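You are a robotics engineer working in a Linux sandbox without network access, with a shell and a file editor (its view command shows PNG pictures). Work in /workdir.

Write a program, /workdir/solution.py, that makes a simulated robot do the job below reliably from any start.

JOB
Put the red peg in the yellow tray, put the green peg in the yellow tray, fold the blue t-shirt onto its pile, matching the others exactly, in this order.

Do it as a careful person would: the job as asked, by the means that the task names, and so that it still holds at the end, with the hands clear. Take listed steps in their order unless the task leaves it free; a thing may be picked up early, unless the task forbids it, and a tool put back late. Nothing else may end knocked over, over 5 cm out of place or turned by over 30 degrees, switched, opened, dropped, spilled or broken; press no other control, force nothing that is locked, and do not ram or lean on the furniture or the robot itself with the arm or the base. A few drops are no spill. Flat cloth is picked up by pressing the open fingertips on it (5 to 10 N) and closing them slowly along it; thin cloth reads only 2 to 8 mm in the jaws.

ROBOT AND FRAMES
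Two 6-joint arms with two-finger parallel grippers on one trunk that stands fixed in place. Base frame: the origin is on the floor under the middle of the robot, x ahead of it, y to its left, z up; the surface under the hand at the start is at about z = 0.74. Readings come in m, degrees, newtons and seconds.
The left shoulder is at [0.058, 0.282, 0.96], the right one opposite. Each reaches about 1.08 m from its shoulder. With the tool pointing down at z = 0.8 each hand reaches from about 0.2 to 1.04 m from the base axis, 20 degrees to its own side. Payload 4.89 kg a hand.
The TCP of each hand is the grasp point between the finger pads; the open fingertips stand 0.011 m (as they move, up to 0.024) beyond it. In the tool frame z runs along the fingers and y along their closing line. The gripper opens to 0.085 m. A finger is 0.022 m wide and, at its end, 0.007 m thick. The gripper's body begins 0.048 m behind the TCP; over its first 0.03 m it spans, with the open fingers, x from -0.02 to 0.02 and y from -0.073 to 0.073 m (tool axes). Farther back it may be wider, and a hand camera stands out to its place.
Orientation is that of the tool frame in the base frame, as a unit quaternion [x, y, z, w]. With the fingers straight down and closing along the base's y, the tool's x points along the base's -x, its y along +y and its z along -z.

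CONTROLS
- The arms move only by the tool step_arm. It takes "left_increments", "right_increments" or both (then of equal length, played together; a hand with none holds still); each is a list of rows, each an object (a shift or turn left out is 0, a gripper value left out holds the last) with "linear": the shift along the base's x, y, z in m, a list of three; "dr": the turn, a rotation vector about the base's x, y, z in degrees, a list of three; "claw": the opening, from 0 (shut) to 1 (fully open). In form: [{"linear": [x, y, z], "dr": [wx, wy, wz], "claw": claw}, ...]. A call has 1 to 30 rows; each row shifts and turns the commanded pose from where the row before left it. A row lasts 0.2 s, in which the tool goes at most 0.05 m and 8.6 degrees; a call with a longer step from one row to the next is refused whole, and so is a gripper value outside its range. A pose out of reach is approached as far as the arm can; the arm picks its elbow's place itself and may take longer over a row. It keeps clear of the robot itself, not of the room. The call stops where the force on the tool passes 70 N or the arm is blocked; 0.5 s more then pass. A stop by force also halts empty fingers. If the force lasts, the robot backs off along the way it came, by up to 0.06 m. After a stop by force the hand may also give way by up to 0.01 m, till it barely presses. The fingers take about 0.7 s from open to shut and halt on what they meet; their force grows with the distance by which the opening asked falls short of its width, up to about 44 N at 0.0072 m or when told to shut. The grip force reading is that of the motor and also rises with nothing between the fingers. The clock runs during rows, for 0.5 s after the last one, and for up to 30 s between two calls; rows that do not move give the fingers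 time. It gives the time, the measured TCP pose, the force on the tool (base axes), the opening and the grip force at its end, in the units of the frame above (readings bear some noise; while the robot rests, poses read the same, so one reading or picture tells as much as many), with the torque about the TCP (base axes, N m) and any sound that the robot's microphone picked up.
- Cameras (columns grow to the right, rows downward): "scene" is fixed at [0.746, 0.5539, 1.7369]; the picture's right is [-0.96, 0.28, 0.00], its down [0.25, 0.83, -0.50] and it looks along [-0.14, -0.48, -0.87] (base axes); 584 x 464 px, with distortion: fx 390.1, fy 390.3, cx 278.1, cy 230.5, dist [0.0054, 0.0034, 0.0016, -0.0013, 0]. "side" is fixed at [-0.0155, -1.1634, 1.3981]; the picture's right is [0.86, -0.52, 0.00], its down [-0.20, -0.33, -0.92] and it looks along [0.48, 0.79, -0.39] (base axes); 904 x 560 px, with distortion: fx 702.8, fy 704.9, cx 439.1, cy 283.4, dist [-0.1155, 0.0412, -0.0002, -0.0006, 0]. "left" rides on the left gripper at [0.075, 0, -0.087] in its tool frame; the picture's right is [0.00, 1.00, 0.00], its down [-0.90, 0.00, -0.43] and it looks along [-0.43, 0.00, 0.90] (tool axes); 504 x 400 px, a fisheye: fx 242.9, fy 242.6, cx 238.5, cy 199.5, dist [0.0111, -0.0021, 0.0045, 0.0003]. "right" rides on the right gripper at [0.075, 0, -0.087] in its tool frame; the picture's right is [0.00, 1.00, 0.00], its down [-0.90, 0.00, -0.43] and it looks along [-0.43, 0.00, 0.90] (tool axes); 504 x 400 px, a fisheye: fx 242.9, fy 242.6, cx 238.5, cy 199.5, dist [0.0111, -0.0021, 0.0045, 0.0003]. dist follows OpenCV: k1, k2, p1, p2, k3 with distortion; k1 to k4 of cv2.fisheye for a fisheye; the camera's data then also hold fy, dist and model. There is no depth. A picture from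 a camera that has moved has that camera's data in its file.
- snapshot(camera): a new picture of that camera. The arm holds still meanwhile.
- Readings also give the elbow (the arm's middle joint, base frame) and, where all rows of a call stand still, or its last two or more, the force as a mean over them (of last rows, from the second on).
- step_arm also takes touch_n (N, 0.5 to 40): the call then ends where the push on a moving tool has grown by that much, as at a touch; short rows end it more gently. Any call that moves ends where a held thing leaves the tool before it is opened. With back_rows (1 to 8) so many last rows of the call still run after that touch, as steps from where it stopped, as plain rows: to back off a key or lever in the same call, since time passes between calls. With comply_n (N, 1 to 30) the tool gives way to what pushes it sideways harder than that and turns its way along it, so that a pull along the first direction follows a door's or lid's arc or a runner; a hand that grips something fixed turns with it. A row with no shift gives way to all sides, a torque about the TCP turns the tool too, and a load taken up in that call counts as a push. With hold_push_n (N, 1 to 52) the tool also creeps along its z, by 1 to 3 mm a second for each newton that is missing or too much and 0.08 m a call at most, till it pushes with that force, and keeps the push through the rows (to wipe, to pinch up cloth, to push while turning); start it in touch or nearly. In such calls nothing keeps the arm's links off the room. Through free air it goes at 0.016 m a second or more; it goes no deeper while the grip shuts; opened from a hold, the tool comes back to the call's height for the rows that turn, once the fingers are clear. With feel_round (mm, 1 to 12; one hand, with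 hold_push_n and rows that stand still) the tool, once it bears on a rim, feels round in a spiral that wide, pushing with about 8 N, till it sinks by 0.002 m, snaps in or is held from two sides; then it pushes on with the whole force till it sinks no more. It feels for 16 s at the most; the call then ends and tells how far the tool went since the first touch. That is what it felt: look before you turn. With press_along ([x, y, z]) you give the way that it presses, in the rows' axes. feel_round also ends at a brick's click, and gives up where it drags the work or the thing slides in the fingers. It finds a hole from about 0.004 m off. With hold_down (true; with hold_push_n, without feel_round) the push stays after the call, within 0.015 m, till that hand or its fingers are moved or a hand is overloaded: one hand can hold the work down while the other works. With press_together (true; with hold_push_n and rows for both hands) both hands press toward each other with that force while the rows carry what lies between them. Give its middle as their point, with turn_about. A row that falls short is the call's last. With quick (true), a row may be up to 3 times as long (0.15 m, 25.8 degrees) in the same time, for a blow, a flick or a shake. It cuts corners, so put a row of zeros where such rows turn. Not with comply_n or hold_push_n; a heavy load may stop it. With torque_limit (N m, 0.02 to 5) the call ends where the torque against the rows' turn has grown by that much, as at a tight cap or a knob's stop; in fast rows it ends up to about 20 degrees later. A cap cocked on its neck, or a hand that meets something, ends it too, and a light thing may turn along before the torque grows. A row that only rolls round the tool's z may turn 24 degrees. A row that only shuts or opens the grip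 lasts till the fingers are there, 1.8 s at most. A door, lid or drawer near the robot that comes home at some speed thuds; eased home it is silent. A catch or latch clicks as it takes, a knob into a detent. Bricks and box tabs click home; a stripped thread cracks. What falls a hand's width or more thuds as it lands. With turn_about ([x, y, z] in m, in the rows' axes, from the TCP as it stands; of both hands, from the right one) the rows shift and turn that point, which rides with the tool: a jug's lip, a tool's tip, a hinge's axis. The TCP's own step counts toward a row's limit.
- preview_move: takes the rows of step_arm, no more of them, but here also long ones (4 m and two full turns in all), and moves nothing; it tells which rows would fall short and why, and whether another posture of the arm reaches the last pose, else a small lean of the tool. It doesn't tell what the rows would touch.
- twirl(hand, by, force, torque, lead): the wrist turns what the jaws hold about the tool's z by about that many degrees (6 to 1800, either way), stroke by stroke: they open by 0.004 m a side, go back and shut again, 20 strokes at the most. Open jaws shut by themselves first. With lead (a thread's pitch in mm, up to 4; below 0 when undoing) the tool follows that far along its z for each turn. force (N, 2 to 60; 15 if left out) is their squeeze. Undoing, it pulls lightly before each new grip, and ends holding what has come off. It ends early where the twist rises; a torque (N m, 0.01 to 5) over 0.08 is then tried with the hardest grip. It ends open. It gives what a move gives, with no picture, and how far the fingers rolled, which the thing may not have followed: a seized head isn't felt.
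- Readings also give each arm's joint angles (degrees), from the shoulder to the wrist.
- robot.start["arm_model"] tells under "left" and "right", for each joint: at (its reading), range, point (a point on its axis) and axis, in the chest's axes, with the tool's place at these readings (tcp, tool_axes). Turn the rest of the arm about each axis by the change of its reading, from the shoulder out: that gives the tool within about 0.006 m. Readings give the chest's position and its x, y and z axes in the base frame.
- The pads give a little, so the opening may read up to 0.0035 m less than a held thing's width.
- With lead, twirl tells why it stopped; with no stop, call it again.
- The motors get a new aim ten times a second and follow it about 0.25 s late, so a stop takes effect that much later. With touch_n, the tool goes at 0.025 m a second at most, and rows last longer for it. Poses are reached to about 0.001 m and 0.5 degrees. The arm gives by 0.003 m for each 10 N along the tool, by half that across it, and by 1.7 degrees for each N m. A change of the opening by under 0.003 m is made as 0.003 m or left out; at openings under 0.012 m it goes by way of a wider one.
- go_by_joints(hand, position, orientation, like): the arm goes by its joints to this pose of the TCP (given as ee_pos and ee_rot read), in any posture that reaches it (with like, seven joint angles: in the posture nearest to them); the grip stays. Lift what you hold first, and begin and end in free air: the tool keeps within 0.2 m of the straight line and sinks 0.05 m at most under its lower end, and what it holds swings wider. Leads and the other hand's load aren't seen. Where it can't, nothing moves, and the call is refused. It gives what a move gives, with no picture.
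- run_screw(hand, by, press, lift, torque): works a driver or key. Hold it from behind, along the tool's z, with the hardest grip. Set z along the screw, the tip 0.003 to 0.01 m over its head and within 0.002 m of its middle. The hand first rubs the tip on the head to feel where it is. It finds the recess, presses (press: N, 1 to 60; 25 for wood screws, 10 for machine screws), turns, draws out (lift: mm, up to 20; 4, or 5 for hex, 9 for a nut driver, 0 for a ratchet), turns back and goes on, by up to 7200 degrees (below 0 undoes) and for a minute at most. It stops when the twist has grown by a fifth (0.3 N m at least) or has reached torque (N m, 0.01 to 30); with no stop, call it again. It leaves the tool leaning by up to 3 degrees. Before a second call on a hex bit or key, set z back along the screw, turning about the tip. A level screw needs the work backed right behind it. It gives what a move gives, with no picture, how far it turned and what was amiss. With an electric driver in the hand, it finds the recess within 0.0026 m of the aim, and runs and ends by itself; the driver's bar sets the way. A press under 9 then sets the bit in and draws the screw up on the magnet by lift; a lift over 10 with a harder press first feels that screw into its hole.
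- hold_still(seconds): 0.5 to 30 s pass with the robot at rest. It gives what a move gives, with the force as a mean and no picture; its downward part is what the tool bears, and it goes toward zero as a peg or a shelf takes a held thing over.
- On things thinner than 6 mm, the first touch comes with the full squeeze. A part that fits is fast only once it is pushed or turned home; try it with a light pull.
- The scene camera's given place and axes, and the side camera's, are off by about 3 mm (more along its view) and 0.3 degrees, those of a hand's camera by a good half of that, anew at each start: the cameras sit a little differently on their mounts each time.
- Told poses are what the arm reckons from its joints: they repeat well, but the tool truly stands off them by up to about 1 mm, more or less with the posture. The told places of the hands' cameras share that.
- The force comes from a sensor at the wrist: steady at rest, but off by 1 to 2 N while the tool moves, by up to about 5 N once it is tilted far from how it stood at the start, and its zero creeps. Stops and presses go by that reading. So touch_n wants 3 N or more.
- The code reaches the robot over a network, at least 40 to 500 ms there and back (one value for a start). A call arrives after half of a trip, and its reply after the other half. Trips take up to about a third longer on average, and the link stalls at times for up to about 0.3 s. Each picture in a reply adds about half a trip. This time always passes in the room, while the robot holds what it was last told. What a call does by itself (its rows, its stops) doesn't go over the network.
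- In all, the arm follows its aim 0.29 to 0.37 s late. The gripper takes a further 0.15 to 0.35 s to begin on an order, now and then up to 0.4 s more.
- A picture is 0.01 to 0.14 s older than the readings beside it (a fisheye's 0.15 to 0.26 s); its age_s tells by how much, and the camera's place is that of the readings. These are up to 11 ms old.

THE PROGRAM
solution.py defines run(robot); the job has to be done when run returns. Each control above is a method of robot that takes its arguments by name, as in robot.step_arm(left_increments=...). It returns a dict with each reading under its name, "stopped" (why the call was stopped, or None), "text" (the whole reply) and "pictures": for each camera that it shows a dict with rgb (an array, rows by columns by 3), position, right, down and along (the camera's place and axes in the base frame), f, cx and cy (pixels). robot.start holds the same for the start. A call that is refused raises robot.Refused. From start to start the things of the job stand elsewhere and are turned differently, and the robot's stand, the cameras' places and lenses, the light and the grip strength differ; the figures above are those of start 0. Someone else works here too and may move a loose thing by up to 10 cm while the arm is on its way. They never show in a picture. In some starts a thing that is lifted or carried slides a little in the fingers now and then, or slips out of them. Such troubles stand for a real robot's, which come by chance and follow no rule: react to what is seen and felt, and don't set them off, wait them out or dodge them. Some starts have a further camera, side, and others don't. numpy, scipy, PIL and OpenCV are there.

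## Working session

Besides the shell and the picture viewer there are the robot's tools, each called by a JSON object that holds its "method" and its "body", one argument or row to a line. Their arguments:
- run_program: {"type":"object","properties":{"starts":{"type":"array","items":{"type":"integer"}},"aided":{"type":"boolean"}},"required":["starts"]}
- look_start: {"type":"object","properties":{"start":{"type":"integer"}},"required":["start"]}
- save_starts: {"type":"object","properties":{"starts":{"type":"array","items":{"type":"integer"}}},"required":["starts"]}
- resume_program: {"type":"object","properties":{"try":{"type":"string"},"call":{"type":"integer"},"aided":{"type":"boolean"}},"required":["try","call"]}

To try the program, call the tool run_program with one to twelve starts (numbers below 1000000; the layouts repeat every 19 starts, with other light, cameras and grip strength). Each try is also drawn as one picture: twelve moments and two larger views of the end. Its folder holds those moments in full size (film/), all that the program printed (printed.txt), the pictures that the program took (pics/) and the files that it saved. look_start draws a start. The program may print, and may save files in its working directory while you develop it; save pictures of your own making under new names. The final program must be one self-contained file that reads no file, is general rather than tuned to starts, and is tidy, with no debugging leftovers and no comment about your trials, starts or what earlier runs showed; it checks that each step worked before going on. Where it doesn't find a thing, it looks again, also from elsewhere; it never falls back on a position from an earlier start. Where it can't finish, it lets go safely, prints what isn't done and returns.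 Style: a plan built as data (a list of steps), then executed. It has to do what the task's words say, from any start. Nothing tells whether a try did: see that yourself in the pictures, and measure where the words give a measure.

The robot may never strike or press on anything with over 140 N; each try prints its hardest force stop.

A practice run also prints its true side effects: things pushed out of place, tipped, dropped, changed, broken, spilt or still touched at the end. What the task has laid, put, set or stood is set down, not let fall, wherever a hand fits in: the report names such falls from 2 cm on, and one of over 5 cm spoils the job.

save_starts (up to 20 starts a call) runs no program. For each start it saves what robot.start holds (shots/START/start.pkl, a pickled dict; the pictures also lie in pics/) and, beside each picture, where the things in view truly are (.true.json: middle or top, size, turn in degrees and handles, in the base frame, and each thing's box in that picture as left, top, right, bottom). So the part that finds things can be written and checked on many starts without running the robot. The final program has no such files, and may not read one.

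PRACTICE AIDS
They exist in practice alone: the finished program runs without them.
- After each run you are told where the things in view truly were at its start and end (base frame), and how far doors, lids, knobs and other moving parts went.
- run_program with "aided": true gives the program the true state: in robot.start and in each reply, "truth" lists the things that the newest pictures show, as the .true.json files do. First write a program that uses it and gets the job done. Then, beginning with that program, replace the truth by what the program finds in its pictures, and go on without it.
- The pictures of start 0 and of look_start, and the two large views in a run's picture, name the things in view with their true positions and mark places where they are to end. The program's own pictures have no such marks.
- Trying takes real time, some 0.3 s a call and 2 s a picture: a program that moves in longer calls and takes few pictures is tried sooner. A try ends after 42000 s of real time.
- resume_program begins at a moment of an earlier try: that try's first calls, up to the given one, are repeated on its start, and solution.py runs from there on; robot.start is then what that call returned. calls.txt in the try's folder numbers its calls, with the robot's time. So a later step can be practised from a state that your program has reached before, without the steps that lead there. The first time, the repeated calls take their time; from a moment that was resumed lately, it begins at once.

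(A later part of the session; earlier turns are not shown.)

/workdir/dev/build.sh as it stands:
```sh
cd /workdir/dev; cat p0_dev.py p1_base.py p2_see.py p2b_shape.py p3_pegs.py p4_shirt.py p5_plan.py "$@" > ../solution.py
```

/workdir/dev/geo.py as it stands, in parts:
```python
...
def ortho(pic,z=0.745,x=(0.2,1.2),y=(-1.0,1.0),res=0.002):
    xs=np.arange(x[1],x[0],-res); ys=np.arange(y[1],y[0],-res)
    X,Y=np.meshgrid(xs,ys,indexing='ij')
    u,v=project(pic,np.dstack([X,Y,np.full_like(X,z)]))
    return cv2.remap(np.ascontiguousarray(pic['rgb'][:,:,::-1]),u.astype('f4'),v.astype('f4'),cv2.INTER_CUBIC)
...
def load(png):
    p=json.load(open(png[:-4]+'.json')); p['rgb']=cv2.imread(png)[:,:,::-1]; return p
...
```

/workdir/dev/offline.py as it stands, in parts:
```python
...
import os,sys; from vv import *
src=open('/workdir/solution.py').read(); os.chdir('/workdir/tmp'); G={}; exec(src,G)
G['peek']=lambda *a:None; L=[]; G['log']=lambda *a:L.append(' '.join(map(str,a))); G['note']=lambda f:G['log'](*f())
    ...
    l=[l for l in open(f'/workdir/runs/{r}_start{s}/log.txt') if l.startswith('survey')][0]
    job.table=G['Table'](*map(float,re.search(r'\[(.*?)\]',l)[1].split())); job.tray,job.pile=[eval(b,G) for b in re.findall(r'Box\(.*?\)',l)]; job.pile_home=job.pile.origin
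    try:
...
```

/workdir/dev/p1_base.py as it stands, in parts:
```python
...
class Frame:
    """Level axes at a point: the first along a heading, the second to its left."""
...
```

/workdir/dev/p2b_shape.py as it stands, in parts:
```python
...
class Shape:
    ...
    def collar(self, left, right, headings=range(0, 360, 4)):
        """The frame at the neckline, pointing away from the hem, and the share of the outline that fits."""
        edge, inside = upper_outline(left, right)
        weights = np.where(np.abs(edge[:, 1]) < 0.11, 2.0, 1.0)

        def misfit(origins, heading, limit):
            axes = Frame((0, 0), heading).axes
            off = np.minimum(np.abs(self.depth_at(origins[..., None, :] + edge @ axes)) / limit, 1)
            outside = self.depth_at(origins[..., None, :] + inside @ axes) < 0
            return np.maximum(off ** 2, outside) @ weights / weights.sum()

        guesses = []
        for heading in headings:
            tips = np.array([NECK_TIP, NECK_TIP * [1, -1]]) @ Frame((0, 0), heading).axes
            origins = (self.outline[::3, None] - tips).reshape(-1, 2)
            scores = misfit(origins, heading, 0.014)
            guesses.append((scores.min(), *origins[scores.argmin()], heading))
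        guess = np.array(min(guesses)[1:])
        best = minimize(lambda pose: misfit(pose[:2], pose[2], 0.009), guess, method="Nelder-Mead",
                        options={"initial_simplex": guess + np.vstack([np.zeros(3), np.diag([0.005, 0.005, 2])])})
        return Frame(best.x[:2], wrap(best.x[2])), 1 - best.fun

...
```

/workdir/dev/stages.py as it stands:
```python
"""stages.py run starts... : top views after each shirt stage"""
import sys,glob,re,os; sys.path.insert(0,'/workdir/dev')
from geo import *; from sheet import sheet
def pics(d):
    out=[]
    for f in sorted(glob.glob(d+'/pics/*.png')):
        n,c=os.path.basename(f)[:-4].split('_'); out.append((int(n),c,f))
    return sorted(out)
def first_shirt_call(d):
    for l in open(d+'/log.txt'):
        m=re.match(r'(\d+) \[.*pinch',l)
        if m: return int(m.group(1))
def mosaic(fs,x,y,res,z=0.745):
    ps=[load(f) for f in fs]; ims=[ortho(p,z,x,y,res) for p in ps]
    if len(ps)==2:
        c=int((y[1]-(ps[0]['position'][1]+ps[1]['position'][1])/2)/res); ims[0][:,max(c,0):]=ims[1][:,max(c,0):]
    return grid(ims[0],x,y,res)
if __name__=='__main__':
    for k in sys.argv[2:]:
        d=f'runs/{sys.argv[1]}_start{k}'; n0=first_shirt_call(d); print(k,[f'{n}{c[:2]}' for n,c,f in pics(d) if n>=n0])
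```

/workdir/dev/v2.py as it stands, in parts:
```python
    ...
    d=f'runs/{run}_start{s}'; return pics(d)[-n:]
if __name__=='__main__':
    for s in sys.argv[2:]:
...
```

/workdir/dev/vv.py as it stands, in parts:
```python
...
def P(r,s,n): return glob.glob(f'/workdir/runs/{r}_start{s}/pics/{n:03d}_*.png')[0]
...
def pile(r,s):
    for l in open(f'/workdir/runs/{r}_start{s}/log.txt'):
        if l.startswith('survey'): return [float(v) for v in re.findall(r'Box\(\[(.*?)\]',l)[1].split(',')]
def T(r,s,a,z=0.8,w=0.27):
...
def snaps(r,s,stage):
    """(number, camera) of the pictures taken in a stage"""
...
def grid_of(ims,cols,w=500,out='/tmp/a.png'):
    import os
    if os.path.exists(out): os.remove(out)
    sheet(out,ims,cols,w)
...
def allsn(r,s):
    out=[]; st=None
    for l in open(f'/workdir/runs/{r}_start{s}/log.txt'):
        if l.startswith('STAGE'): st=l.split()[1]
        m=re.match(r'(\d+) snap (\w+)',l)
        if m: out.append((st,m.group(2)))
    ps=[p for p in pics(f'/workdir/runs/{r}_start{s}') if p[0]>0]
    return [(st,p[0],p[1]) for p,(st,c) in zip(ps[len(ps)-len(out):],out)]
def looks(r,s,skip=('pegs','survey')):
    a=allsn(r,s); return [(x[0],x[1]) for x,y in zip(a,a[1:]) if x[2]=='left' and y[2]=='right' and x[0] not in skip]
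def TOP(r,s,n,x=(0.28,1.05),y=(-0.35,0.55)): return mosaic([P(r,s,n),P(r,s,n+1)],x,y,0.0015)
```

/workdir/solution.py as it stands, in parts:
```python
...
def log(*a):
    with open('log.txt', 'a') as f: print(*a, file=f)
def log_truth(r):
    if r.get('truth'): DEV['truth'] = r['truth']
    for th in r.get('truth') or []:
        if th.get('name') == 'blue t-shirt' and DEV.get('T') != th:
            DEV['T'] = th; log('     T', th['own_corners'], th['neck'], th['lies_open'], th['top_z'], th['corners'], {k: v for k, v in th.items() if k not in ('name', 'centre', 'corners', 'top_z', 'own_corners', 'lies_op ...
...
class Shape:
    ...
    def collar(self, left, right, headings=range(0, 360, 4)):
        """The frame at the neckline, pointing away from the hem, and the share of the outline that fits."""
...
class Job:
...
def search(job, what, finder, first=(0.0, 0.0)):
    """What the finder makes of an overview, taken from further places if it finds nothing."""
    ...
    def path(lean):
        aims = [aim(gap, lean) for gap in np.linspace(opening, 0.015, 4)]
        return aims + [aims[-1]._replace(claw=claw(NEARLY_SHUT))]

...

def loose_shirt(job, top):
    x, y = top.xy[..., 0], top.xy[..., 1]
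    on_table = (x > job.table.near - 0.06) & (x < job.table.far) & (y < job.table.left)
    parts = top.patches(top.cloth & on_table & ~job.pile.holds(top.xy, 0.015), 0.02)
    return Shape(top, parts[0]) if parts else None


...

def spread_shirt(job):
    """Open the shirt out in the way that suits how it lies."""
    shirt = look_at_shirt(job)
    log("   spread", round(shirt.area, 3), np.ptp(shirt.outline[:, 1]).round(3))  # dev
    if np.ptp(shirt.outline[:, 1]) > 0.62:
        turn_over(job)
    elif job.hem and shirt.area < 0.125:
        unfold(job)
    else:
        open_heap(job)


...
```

```bash
cd /workdir; for d in runs/01[0-9]_* runs/02*; do [ -f $d/log.txt ] && echo $d $(grep -m1 -E '^   heap' $d/log.txt); done
```

```text
runs/010_start0 heap [0.737 0.005] 10.3 0.53
runs/010_start1 heap [0.625 0.02 ] -4.7 0.55
runs/010_start12 heap [ 0.673 -0.046] 0.4 0.54
runs/010_start3 heap [ 0.673 -0.098] 0.3 0.52
runs/010_start4 heap [ 0.784 -0.089] -6.7 0.55
runs/010_start7 heap [ 0.725 -0.143] 0.9 0.54
runs/011_start0 heap [ 0.738 -0. ] 9.7 0.52
runs/011_start1 heap [0.625 0.021] -4.6 0.55
runs/011_start13 heap [ 0.688 -0.196] -2.9 0.52
runs/011_start14 heap [ 0.82 -0.2 ] -0.1 0.52
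runs/011_start4 heap [ 0.784 -0.09 ] -6.6 0.55
runs/011_start5 heap [ 0.654 -0.06 ] 4.9 0.55
runs/012_start0 heap [0.736 0.005] 10.6 0.54
runs/012_start1 heap [0.626 0.022] -4.4 0.55
runs/012_start13 heap [ 0.688 -0.197] -3.1 0.52
runs/012_start14 heap [ 0.82 -0.197] 0.2 0.54
runs/012_start4 heap [ 0.784 -0.089] -6.6 0.55
runs/012_start5 heap [ 0.654 -0.06 ] 4.9 0.55
runs/013_start10 heap [ 0.703 -0.05 ] -0.3 0.54
runs/013_start11 heap [ 0.709 -0.1 ] -9.1 0.55
runs/013_start14 heap [ 0.82 -0.198] -0.3 0.51
runs/013_start2 heap [0.742 0.042] 13.5 0.36
runs/013_start8 heap [ 0.715 -0.138] -2.3 0.55
runs/013_start9 heap [ 0.708 -0.076] 2.6 0.54
runs/014_start14
runs/015_start0 heap [0.737 0.006] 10.3 0.53
runs/015_start1 heap [0.625 0.02 ] -4.6 0.55
runs/015_start10 heap [ 0.703 -0.049] -0.4 0.54
runs/015_start16 heap [ 0.773 -0.144] 1.0 0.53
runs/015_start17 heap [ 0.625 -0.044] -1.5 0.56
runs/015_start4 heap [ 0.784 -0.089] -6.1 0.56
runs/016_start0 heap [0.745 0.007] 10.7 0.72
runs/016_start1 heap [0.634 0.023] -4.3 0.72
runs/016_start16 heap [ 0.78 -0.144] 1.1 0.72
runs/016_start17 heap [ 0.634 -0.039] -0.5 0.72
runs/016_start4 heap [ 0.794 -0.083] -5.5 0.72
runs/016_start9 heap [ 0.716 -0.07 ] 3.8 0.72
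runs/017_start0 heap [0.737 0.004] 10.2 0.53
runs/017_start1 heap [0.626 0.02 ] -4.5 0.55
runs/017_start16 heap [ 0.773 -0.145] 1.3 0.53
runs/017_start17 heap [ 0.624 -0.044] -1.7 0.56
runs/017_start4 heap [ 0.784 -0.09 ] -6.5 0.56
runs/017_start9 heap [ 0.707 -0.079] 2.1 0.53
runs/018_start0 heap [0.737 0.005] 10.4 0.53
runs/018_start10 heap [ 0.703 -0.05 ] -0.4 0.55
runs/018_start12 heap [ 0.673 -0.046] 0.4 0.54
runs/018_start14 heap [ 0.821 -0.2 ] -0.2 0.53
runs/018_start17 heap [ 0.624 -0.045] -1.7 0.56
runs/018_start9 heap [ 0.707 -0.079] 2.2 0.53
runs/019_start0
runs/019_start10
runs/019_start13
runs/019_start14
runs/019_start5
runs/019_start9
runs/020_start20 heap [0.625 0.015] -5.5 0.52
runs/020_start21 heap [ 0.74 -0.155] -9.1 0.55
runs/020_start23 heap [ 0.781 -0.086] -6.3 0.56
runs/020_start25 heap [ 0.777 -0.113] -15.2 0.5
runs/020_start32 heap [ 0.686 -0.198] -2.7 0.54
runs/020_start37 heap [ 0.623 -0.05 ] -0.4 0.53
runs/021_start0
runs/021_start10
runs/021_start13
runs/021_start14
runs/021_start5
runs/021_start9
runs/022_start1 heap [0.626 0.02 ] -4.7 0.55
runs/022_start11 heap [ 0.709 -0.1 ] -9.1 0.55
runs/022_start12 heap [ 0.673 -0.045] 0.4 0.54
runs/022_start2 heap [0.741 0.042] 12.8 0.37
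runs/022_start4 heap [ 0.784 -0.09 ] -6.6 0.55
runs/022_start7 heap [ 0.723 -0.146] 0.6 0.53
```

```bash
cd /workdir/dev; cat > heaps.py <<'EOF'
"""collar fit on all saved heap pictures"""
import os,sys,time; from vv import *
src=open('/workdir/solution.py').read(); os.chdir('/workdir/tmp'); G={}; exec(src,G)
G['log']=lambda *a:None
class J: pass
def heap(r,s):
    job=J()
    l=[l for l in open(f'/workdir/runs/{r}_start{s}/log.txt') if l.startswith('survey')][0]
    job.table=G['Table'](*map(float,re.search(r'\[(.*?)\]',l)[1].split())); job.tray,job.pile=[eval(b,G) for b in re.findall(r'Box\(.*?\)',l)]
    sn=[n for n,c in snaps(r,s,'spread_shirt') if c in('left','right')][:2]
    return G['loose_shirt'](job,G['Top']([load(P(r,s,n)) for n in sn],.745))
def truth(s):
    for c in ('scene','side'):
        for t in json.load(open(f'/workdir/shots/{int(s)%19}/pics/000_{c}.true.json'))['things']:
            if t['name']=='blue t-shirt': return np.array(t['neck'][:2])
if __name__=='__main__':
  for d in sorted(glob.glob('/workdir/runs/0[12]*')):
    r,s=os.path.basename(d).split('_start')
    if not os.path.exists(d+'/log.txt') or '   heap' not in open(d+'/log.txt').read() or r=='016': continue
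    if len(sys.argv)>1 and f'{r}/{s}' not in sys.argv[1:]: continue
    try: sh=heap(r,s)
    except Exception as e: print(r,s,repr(e)); continue
    t=time.time(); neck,fit=sh.collar(G['TO_CUFF'],G['TO_CUFF'])
    print(r,s,int(s)%19,neck.origin.round(3),round(neck.heading,1),round(fit,2),'err',(neck.origin-truth(s)).round(3),round(time.time()-t,2))
EOF
python3 heaps.py 022/2 013/2 020/21 022/1 020/25
```

```text
013 2 2 [0.742 0.042] 13.5 0.36 err [-0.009  0.191] 0.67
020 21 2 [ 0.74  -0.155] -9.1 0.55 err [-0.011 -0.006] 0.63
020 25 6 [ 0.777 -0.113] -15.2 0.5 err [-0.009 -0.013] 0.65
022 1 1 [0.626 0.02 ] -4.7 0.55 err [-0.007 -0.001] 0.66
022 2 2 [0.741 0.042] 12.8 0.37 err [-0.01   0.191] 0.64
```

```bash
cd /workdir/dev; cat > /tmp/h1.py <<'EOF'
import sys; sys.path.insert(0,'/workdir/dev')
from heaps import *
ims=[]
for r,s in (('022','2'),('020','21'),('020','25'),('022','1')):
    sh=heap(r,s); top=sh.top
    neck,fit=sh.collar(.57,.57); edge,_=G['upper_outline'](.57,.57)
    im=top.rgb[...,::-1].copy()
    for p in sh.outline: i=np.round((p-top.low)/top.cell).astype(int); im[i[0],i[1]]=(0,255,0)
    for p in neck.origin+edge@neck.axes: i=np.round((p-top.low)/top.cell).astype(int); cv2.circle(im,(int(i[1]),int(i[0])),1,(0,0,255),-1)
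    ims.append(cv2.resize(im[30:330,230:560][::-1,::-1],None,fx=2,fy=2))
grid_of(ims,2,660)
EOF
python3 /tmp/h1.py
```

```text
(no output)
```

View /tmp/a.png

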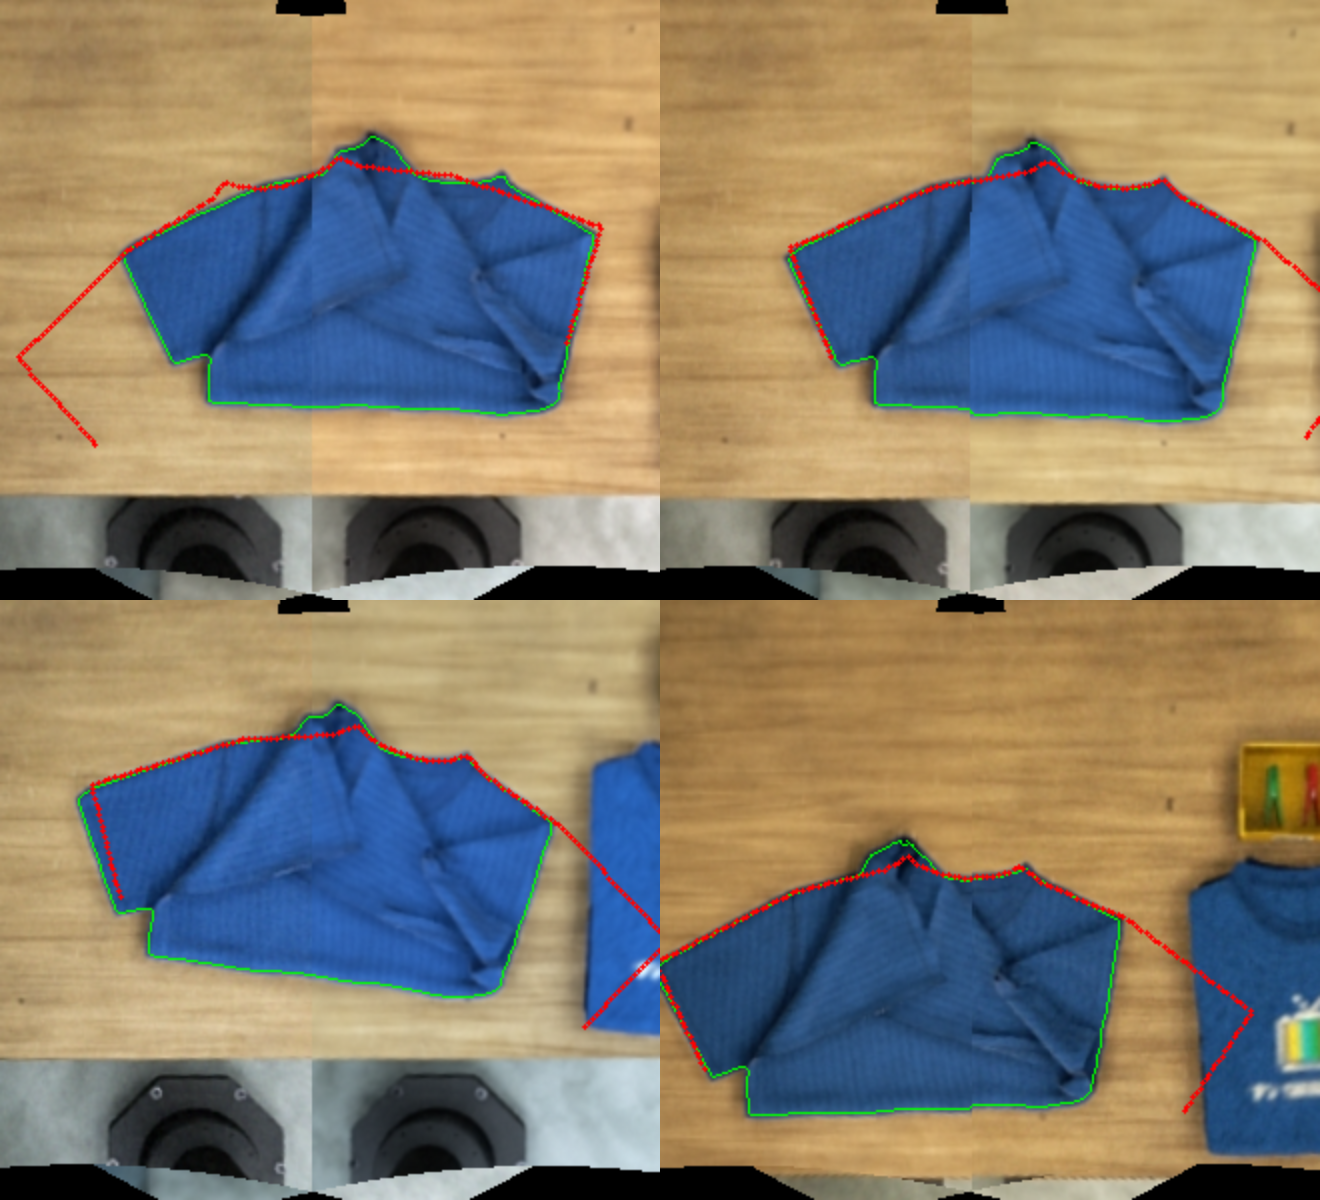

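```bash
cd /workdir/dev; python3 - <<'EOF'
s=open('p2b_shape.py').read()
old=s[s.index("        guess = np.array(min(guesses)[1:])"):s.index("        return Frame(best.x[:2]")]
new='''        steps = np.vstack([np.zeros(3), np.diag([0.005, 0.005, 2])])
        fits = [minimize(lambda pose: misfit(pose[:2], pose[2], 0.009), guess, method="Nelder-Mead",
                         options={"initial_simplex": guess + steps, "xatol": 0.001, "fatol": 0.001})
                for _, *guess in sorted(guesses)[:10]]
        best = min(fits, key=lambda fit: fit.fun)
'''
s=s.replace(old,new); open('p2b_shape.py','w').write(s)
EOF
sh build.sh; python3 heaps.py
```

```text
Traceback (most recent call last):
  File "/workdir/dev/heaps.py", line 23, in <module>
    t=time.time(); neck,fit=sh.collar(G['TO_CUFF'],G['TO_CUFF'])
                            ^^^^^^^^^
AttributeError: 'NoneType' object has no attribute 'collar'
```

```bash
cd /workdir/dev; sed -i 's/    t=time.time(); neck/    if sh is None: print(r,s,"none"); continue\n    t=time.time(); neck/' heaps.py; python3 heaps.py
```

```text
010 0 none
010 1 none
010 12 none
010 3 none
010 4 none
010 7 none
011 0 0 [0.737 0.005] 10.3 0.53 err [-0.007 -0.001] 0.66
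011 1 1 [0.625 0.021] -4.6 0.55 err [-0.008 -0.   ] 0.7
011 13 13 [ 0.688 -0.196] -2.9 0.52 err [-0.008 -0.001] 0.81
011 14 14 [ 0.82 -0.2 ] -0.1 0.52 err [-0.009 -0.005] 0.78
011 4 4 [ 0.784 -0.09 ] -6.6 0.55 err [-0.009 -0.006] 0.74
011 5 5 [ 0.654 -0.06 ] 4.9 0.55 err [-0.007 -0.001] 0.77
012 0 0 [0.736 0.005] 10.6 0.54 err [-0.008 -0.001] 0.7
012 1 1 [0.626 0.022] -4.4 0.55 err [-0.007  0.001] 0.74
012 13 13 [ 0.688 -0.197] -3.1 0.52 err [-0.008 -0.002] 0.73
012 14 14 [ 0.82  -0.197] 0.2 0.54 err [-0.009 -0.002] 0.71
012 4 4 [ 0.784 -0.089] -6.6 0.55 err [-0.009 -0.005] 0.75
012 5 5 [ 0.654 -0.06 ] 4.9 0.55 err [-0.007 -0.001] 0.7
013 10 10 [ 0.703 -0.05 ] -0.3 0.54 err [-0.006 -0.005] 0.72
013 11 11 [ 0.709 -0.1  ] -9.1 0.55 err [-0.008 -0.002] 0.76
013 14 14 [ 0.82  -0.198] -0.3 0.51 err [-0.009 -0.003] 0.77
013 2 2 [ 0.747 -0.147] -8.4 0.52 err [-0.004  0.002] 0.74
013 8 8 [ 0.715 -0.138] -2.3 0.55 err [-0.01  0.  ] 0.71
013 9 9 [ 0.708 -0.076] 2.6 0.54 err [-0.007 -0.005] 0.7
015 0 0 [0.737 0.006] 10.3 0.53 err [-0.007 -0.   ] 0.67
015 1 1 [0.625 0.02 ] -4.6 0.55 err [-0.008 -0.001] 0.77
015 10 10 [ 0.703 -0.049] -0.4 0.54 err [-0.006 -0.004] 0.76
015 16 16 [ 0.773 -0.144] 1.0 0.53 err [-0.006  0.001] 0.74
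015 17 17 [ 0.625 -0.044] -1.5 0.56 err [-0.008 -0.004] 0.76
015 4 4 [ 0.784 -0.089] -6.1 0.56 err [-0.009 -0.005] 0.84
017 0 0 [0.737 0.004] 10.2 0.53 err [-0.007 -0.002] 0.73
017 1 1 [0.626 0.02 ] -4.5 0.55 err [-0.007 -0.001] 0.77
017 16 16 [ 0.773 -0.145] 1.3 0.53 err [-0.006 -0.   ] 0.79
017 17 17 [ 0.624 -0.044] -1.7 0.56 err [-0.009 -0.004] 0.73
017 4 4 [ 0.784 -0.09 ] -6.5 0.56 err [-0.009 -0.006] 0.77
017 9 9 [ 0.707 -0.079] 2.1 0.53 err [-0.008 -0.008] 0.79
018 0 0 [0.737 0.005] 10.4 0.53 err [-0.007 -0.001] 0.75
018 10 10 [ 0.703 -0.05 ] -0.4 0.55 err [-0.006 -0.005] 0.74
018 12 12 [ 0.673 -0.046] 0.4 0.54 err [-0.006 -0.001] 0.74
018 14 14 [ 0.821 -0.2  ] -0.2 0.53 err [-0.008 -0.005] 0.73
018 17 17 [ 0.624 -0.045] -1.7 0.56 err [-0.009 -0.005] 0.71
018 9 9 [ 0.707 -0.079] 2.2 0.53 err [-0.008 -0.008] 0.71
020 20 1 [0.625 0.015] -5.5 0.52 err [-0.008 -0.006] 0.71
020 21 2 [ 0.74  -0.155] -9.1 0.55 err [-0.011 -0.006] 0.75
020 23 4 [ 0.781 -0.086] -6.3 0.56 err [-0.012 -0.002] 0.73
020 25 6 [ 0.777 -0.113] -15.2 0.5 err [-0.009 -0.013] 0.79
020 32 13 [ 0.686 -0.198] -2.7 0.54 err [-0.01  -0.003] 0.75
020 37 18 [ 0.624 -0.048] -0.1 0.53 err [-0.005 -0.003] 0.72
022 1 1 [0.626 0.022] -4.5 0.55 err [-0.007  0.001] 0.75
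022 11 11 [ 0.709 -0.1  ] -9.1 0.55 err [-0.008 -0.002] 0.7
022 12 12 [ 0.673 -0.045] 0.4 0.54 err [-0.006 -0.   ] 0.69
022 2 2 [ 0.747 -0.146] -8.3 0.53 err [-0.004  0.003] 0.73
022 4 4 [ 0.784 -0.09 ] -6.6 0.55 err [-0.009 -0.006] 0.69
022 7 7 [ 0.723 -0.146] 0.6 0.53 err [-0.006 -0.001] 0.76
```

```bash
cd /workdir; for s in 1 11 12 2 4 7; do echo "== $s"; grep -E '^[0-9]+ \[take_cloth' runs/022_start$s/log.txt | sed -E 's/ \[[-0-9., ]+\] F \[[^]]*\]//g' | awk '{print}' | sed -E 's/take_cloth<//; s/ stop=None//; s/wall=[0-9]+//' | head -40; done
```

```text
== 1
70 [open_heap<spread_shirt] t=122.5 rows=8  | l w 0.0036 ff 19.2 | r w 0.0036 ff 17.5
79 [open_heap<spread_shirt] t=142.1 rows=8  | l w 0.0032 ff 18.9 | r w 0.004 ff 44.7
91 [fold_first_side] t=170.7 rows=8  | l w 0.0032 ff 45.1 | r w 0.0032 ff 45.0
102 [fold_second_side] t=196.8 rows=8  | l w 0.004 ff 9.1 | r w 0.0044 ff 6.8
103 [fold_second_side] t=198.9 rows=6  | l w 0.0032 ff 44.2 | r w 0.0036 ff 44.7
116 [turn_over<spread_shirt] t=218.7 rows=8  | l w 0.004 ff 17.2 | r w 0.0072 ff 11.6
128 [fold_first_side] t=249.2 rows=8  | l w 0.004 ff 6.9 | r w 0.0036 ff 44.8
129 [fold_first_side] t=251.3 rows=6  | l w 0.0032 ff 44.9 | r w 0.0036 ff 44.6
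140 [fold_second_side] t=276.0 rows=8  | l w 0.0032 ff 44.6 | r w 0.0036 ff 44.5
149 [fold_in_half] t=297.0 rows=11  | l w 0.0052 ff 44.6 | r w 0.0036 ff 45.5
163 [lay_on_pile] t=323.0 rows=12  | l w 0.0084 ff 44.3 | r w 0.0096 ff 41.7
== 11
68 [open_heap<spread_shirt] t=134.9 rows=8  | l w 0.0032 ff 24.3 | r w 0.0043 ff 24.7
77 [open_heap<spread_shirt] t=159.2 rows=8  | l w 0.0032 ff 24.5 | r w 0.0043 ff 25.3
89 [fold_first_side] t=190.9 rows=8  | l w 0.0059 ff 2.9 | r w 0.0032 ff 10.5
90 [fold_first_side] t=193.1 rows=6  | l w 0.004 ff 5.7 | r w 0.0032 ff 10.8
91 [fold_first_side] t=195.3 rows=6  | l w 0.0032 ff 25.4 | r w 0.0032 ff 10.2
106 [turn_over<spread_shirt] t=225.7 rows=8  | l w 0.0043 ff 3.9 | r w 0.0059 ff 4.4
107 [turn_over<spread_shirt] t=228.0 rows=6  | l w 0.0032 ff 24.6 | r w 0.0036 ff 18.9
123 [turn_over<spread_shirt] t=263.8 rows=8  | l w 0.0032 ff 25.0 | r w 0.0065 ff 5.9
124 [turn_over<spread_shirt] t=266.7 rows=6  | l w 0.0032 ff 24.5 | r w 0.0043 ff 24.8
140 [turn_over<spread_shirt] t=302.1 rows=8  | l w 0.0043 ff 25.0 | r w 0.0052 ff 4.9
141 [turn_over<spread_shirt] t=304.3 rows=6  | l w 0.0043 ff 24.8 | r w 0.004 ff 25.1
157 [turn_over<spread_shirt] t=340.2 rows=8  | l w 0.0043 ff 25.0 | r w 0.0059 ff 4.4
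158 [turn_over<spread_shirt] t=342.4 rows=6  | l w 0.0043 ff 25.1 | r w 0.0036 ff 16.9
174 [turn_over<spread_shirt] t=378.0 rows=8  | l w 0.0049 ff 15.1 | r w 0.0036 ff 25.0
190 [turn_over<spread_shirt] t=413.7 rows=8  | l w 0.0036 ff 25.1 | r w 0.004 ff 8.5
191 [turn_over<spread_shirt] t=416.6 rows=6  | l w 0.0036 ff 25.1 | r w 0.0036 ff 24.4
207 [turn_over<spread_shirt] t=452.3 rows=8  | l w 0.0043 ff 24.8 | r w 0.0052 ff 4.8
208 [turn_over<spread_shirt] t=454.6 rows=6  | l w 0.0043 ff 25.0 | r w 0.004 ff 23.9
224 [turn_over<spread_shirt] t=490.3 rows=8  | l w 0.0052 ff 16.4 | r w 0.0036 ff 25.1
== 12
80 [open_heap<spread_shirt] t=137.2 rows=8  | l w 0.0036 ff 10.5 | r w 0.0072 ff 4.2
81 [open_heap<spread_shirt] t=139.9 rows=6  | l w 0.0036 ff 10.5 | r w 0.0036 ff 27.2
90 [open_heap<spread_shirt] t=162.6 rows=8  | l w 0.0036 ff 10.0 | r w 0.004 ff 27.7
102 [fold_first_side] t=191.9 rows=8  | l w 0.004 ff 7.9 | r w 0.005 ff 4.5
103 [fold_first_side] t=193.8 rows=6  | l w 0.0036 ff 16.7 | r w 0.0036 ff 25.8
118 [turn_over<spread_shirt] t=220.2 rows=8  | l w 0.0036 ff 27.9 | r w 0.004 ff 10.6
130 [fold_first_side] t=247.3 rows=8  | l w 0.0047 ff 4.5 | r w 0.004 ff 10.0
131 [fold_first_side] t=249.2 rows=6  | l w 0.0036 ff 28.1 | r w 0.004 ff 10.2
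142 [fold_second_side] t=271.7 rows=8  | l w 0.0036 ff 8.8 | r w 0.004 ff 10.1
143 [fold_second_side] t=273.6 rows=6  | l w 0.0032 ff 27.8 | r w 0.004 ff 9.6
144 [fold_second_side] t=275.6 rows=6  | l w 0.0032 ff 28.3 | r w 0.0032 ff 28.2
153 [fold_in_half] t=294.9 rows=11  | l w 0.0086 ff 4.5 | r w 0.0047 ff 4.9
154 [fold_in_half] t=297.4 rows=6  | l w 0.0043 ff 28.3 | r w 0.0036 ff 27.5
168 [lay_on_pile] t=320.9 rows=12  | l w 0.0086 ff 24.2 | r w 0.0079 ff 22.1
== 2
58 [open_heap<spread_shirt] t=95.5 rows=8  | l w 0.0029 ff 3.9 | r w 0.0064 ff 12.8
59 [open_heap<spread_shirt] t=97.4 rows=6  | l w 0.002 ff 19.7 | r w 0.0064 ff 13.0
68 [open_heap<spread_shirt] t=118.1 rows=8  | l w 0.002 ff 19.3 | r w 0.0036 ff 2.8
69 [open_heap<spread_shirt] t=120.1 rows=6  | l w 0.002 ff 19.6 | r w 0.0029 ff 19.6
== 4
70 [open_heap<spread_shirt] t=113.8 rows=8  | l w 0.0028 ff 33.5 | r w 0.0036 ff 9.6
71 [open_heap<spread_shirt] t=115.7 rows=6  | l w 0.0028 ff 33.4 | r w 0.0032 ff 37.8
80 [open_heap<spread_shirt] t=136.2 rows=8  | l w 0.0028 ff 33.8 | r w 0.006 ff 14.4
92 [fold_first_side] t=163.6 rows=8  | l w 0.0044 ff 4.2 | r w 0.0032 ff 38.2
93 [fold_first_side] t=165.5 rows=6  | l w 0.0032 ff 37.0 | r w 0.0032 ff 37.3
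104 [fold_second_side] t=188.2 rows=8  | l w 0.0028 ff 37.9 | r w 0.0036 ff 37.4
113 [fold_in_half] t=211.4 rows=11  | l w 0.008 ff 5.1 | r w 0.0036 ff 38.1
114 [fold_in_half] t=213.4 rows=6  | l w 0.0056 ff 8.1 | r w 0.0036 ff 38.0
115 [fold_in_half] t=215.3 rows=6  | l w 0.004 ff 38.2 | r w 0.0036 ff 37.6
133 [unfold<spread_shirt] t=239.3 rows=8  | l w 0.0056 ff 25.9 | r w 0.0044 ff 37.6
== 7
58 [open_heap<spread_shirt] t=93.1 rows=8  | l w 0.004 ff 8.6 | r w 0.0036 ff 33.0
59 [open_heap<spread_shirt] t=94.9 rows=6  | l w 0.0032 ff 32.5 | r w 0.0036 ff 33.0
68 [open_heap<spread_shirt] t=115.4 rows=8  | l w 0.0032 ff 32.4 | r w 0.0044 ff 33.0
84 [turn_over<spread_shirt] t=144.6 rows=8  | l w 0.0036 ff 13.4 | r w 0.0036 ff 32.6
100 [turn_over<spread_shirt] t=172.5 rows=8  | l w 0.0036 ff 27.0 | r w 0.004 ff 10.1
112 [fold_first_side] t=199.8 rows=8  | l w 0.0084 ff 3.5 | r w 0.0044 ff 8.5
113 [fold_first_side] t=202.2 rows=6  | l w 0.0036 ff 32.4 | r w 0.0036 ff 32.7
124 [fold_second_side] t=224.5 rows=8  | l w 0.0032 ff 32.9 | r w 0.0032 ff 33.1
133 [fold_in_half] t=243.8 rows=11  | l w 0.0071 ff 6.8 | r w 0.0057 ff 4.7
134 [fold_in_half] t=245.7 rows=6  | l w 0.0044 ff 32.9 | r w 0.004 ff 28.8
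152 [unfold<spread_shirt] t=270.6 rows=8  | l w 0.0071 ff 24.9 | r w 0.0061 ff 3.8
153 [unfold<spread_shirt] t=272.4 rows=6  | l w 0.0071 ff 24.7 | r w 0.0032 ff 20.1
170 [unfold<spread_shirt] t=295.7 rows=8  | l w 0.0071 ff 4.2 | r w 0.0048 ff 6.3
171 [unfold<spread_shirt] t=297.5 rows=6  | l w 0.0048 ff 7.5 | r w 0.0032 ff 32.4
172 [unfold<spread_shirt] t=300.1 rows=6  | l w 0.0036 ff 32.6 | r w 0.0032 ff 33.0
186 [unfold<spread_shirt] t=323.4 rows=8  | l w 0.0023 ff 15.2 | r w 0.0071 ff 15.2
203 [unfold<spread_shirt] t=345.3 rows=8  | l w 0.0044 ff 20.2 | r w 0.008 ff 22.6
217 [unfold<spread_shirt] t=365.6 rows=8  | l w 0.004 ff 4.1 | r w 0.0084 ff 32.7
218 [unfold<spread_shirt] t=367.4 rows=6  | l w 0.0032 ff 32.0 | r w 0.0084 ff 32.2
```

```bash
cd /workdir/dev; python3 - <<'EOF'
from vv import *
L=looks('022',11); print(L)
grid_of([TOP('022',11,n,(0.25,1.05),(-0.4,0.6)) for st,n in L][:12],4,470)
EOF
grep -E "STAGE|SETBACK|flat|turn over|one side|INJ" /workdir/runs/022_start11/log.txt | grep -v '^[0-9]' | cut -c1-200 | head -50
```

```text
[('spread_shirt', 81), ('check_flat', 108), ('check_first_fold', 123), ('spread_shirt', 127), ('check_flat', 142), ('spread_shirt', 146), ('check_flat', 160), ('spread_shirt', 165), ('check_flat', 179), ('spread_shirt', 183), ('check_flat', 198), ('spread_shirt', 202), ('check_flat', 215), ('spread_shirt', 219), ('check_flat', 233), ('spread_shirt', 237), ('check_flat', 251), ('spread_shirt', 255), ('check_flat', 268)]
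STAGE survey
STAGE pegs
STAGE pegs
STAGE spread_shirt
STAGE check_flat
   flat [0.565 0.379] 86.0 0.94 side 85.7 [-0.642 -0.244] 0.301 [0.54707617 0.16608249]
STAGE fold_first_side
STAGE check_first_fold
   one side [0.548 0.412] 89.9 0.94 fold 90.0 [-0.    -0.134] sleeve [-0.262 -0.168] corner [-0.544 -0.15 ] 0.266
   SETBACK check the first fold the second side does not lie open
STAGE spread_shirt
   turn over [0.65 0.43] 112.0 -0.6189999999999997 0.011000000000001009
STAGE check_flat
   flat [0.41  0.367] 98.8 0.61 side 107.4 [-0.613 -0.28 ] 0.221 None
   SETBACK check that it lies flat the shirt lies face down
STAGE spread_shirt
   turn over [0.606 0.395] 106.3 -0.6189999999999997 -0.03299999999999914
STAGE check_flat
   flat [0.491 0.381] 89.6 0.74 side 99.9 [-0.596 -0.292] 0.234 None
   SETBACK check that it lies flat the shirt lies face down
STAGE spread_shirt
   turn over [0.671 0.397] 100.0 -0.6159999999999997 -0.03399999999999914
STAGE check_flat
   flat [0.603 0.377] 72.9 0.55 side 78.4 [-0.559 -0.29 ] 0.246 [0.5825287  0.20030321]
   SETBACK check that it lies flat the shirt does not lie flat
STAGE spread_shirt
   turn over [0.638 0.418] 102.8 -0.6319999999999997 -0.016999999999999127
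STAGE check_flat
   flat [0.594 0.349] 64.0 0.56 side 23.9 [-0.709 -0.122] 0.24 None
   SETBACK check that it lies flat the shirt lies face down
STAGE spread_shirt
   turn over [0.621 0.397] 105.1 -0.6189999999999997 -0.026999999999999136
STAGE check_flat
   flat [0.448 0.403] 89.0 0.65 side 104.0 [-0.584 -0.346] 0.242 [0.5848885  0.20443828]
   SETBACK check that it lies flat the shirt does not lie flat
STAGE spread_shirt
   turn over [0.623 0.418] 105.1 -0.6239999999999997 -0.023999999999999133
STAGE check_flat
   flat [0.604 0.36 ] 57.7 0.6 side 13.8 [-0.674 -0.159] 0.239 None
   SETBACK check that it lies flat the shirt lies face down
STAGE spread_shirt
   turn over [0.623 0.415] 105.1 -0.6289999999999997 -0.038999999999999146
STAGE check_flat
   flat [0.469 0.4  ] 83.0 0.71 side 103.3 [-0.532 -0.382] 0.232 [0.5791748  0.22453654]
   SETBACK check that it lies flat the shirt does not lie flat
STAGE spread_shirt
   turn over [0.634 0.42 ] 104.3 -0.6129999999999997 -0.047999999999999154
STAGE check_flat
   flat [0.491 0.41 ] 93.6 0.56 side 104.3 [-0.594 -0.256] 0.231 None
   SETBACK check that it lies flat the shirt lies face down
```

View /tmp/a.png

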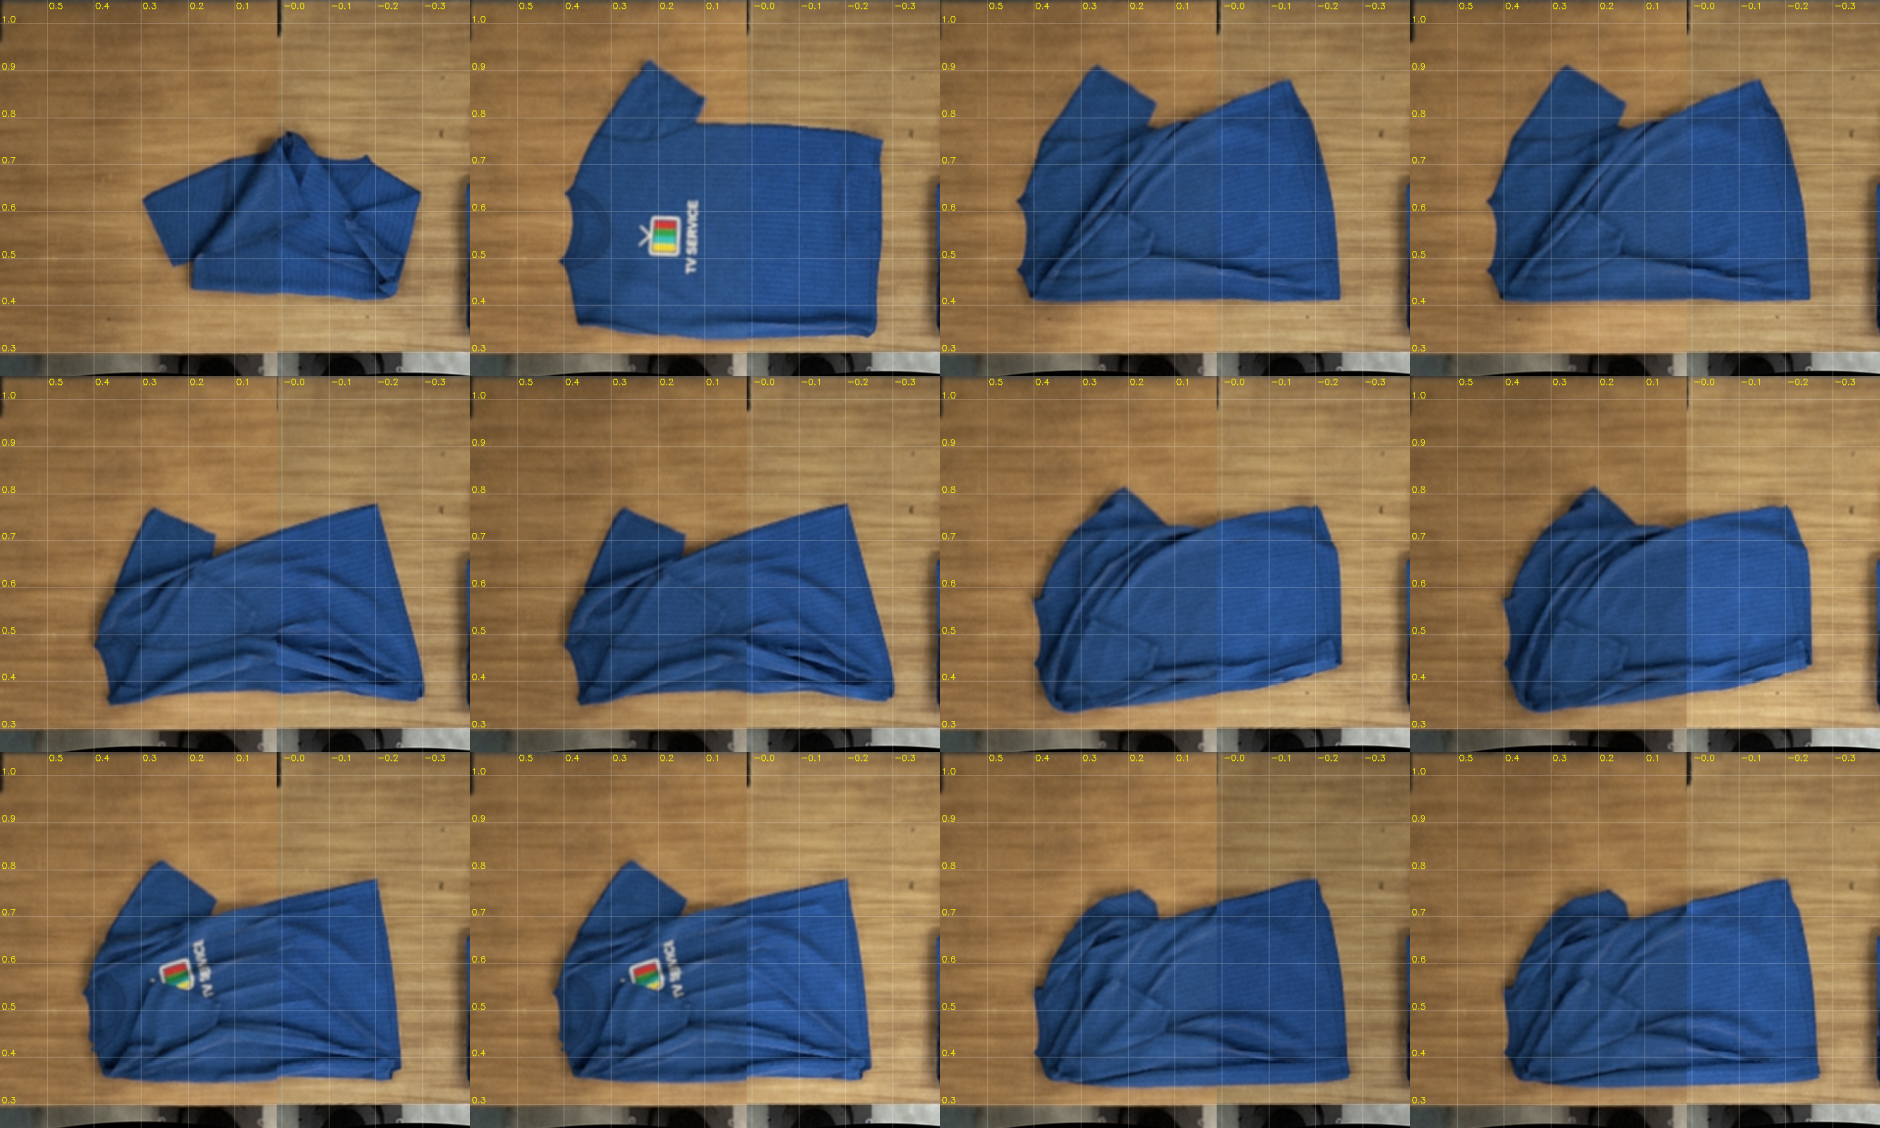

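```bash
cd /workdir/dev; python3 - <<'EOF'
from vv import *
ims=[]
for r,ss in (('020',(20,21,23,25,32,37)),('022',(1,4,7,12))):
    for s in ss:
        a=allsn(r,s); i=[k for k,x in enumerate(a) if x[0]=='fold_in_half'][-1]
        n=[x[1] for x in a[i+1:] if x[2]=='right'][0]
        im=ortho(load(P(r,s,n)),0.76,(0.35,0.78),(-0.38,0.14),0.001); cv2.putText(im,f'{r}/{s}',(5,25),0,0.8,(0,0,255),2); ims.append(im)
grid_of(ims,4,480)
EOF
```

```text
(no output)
```

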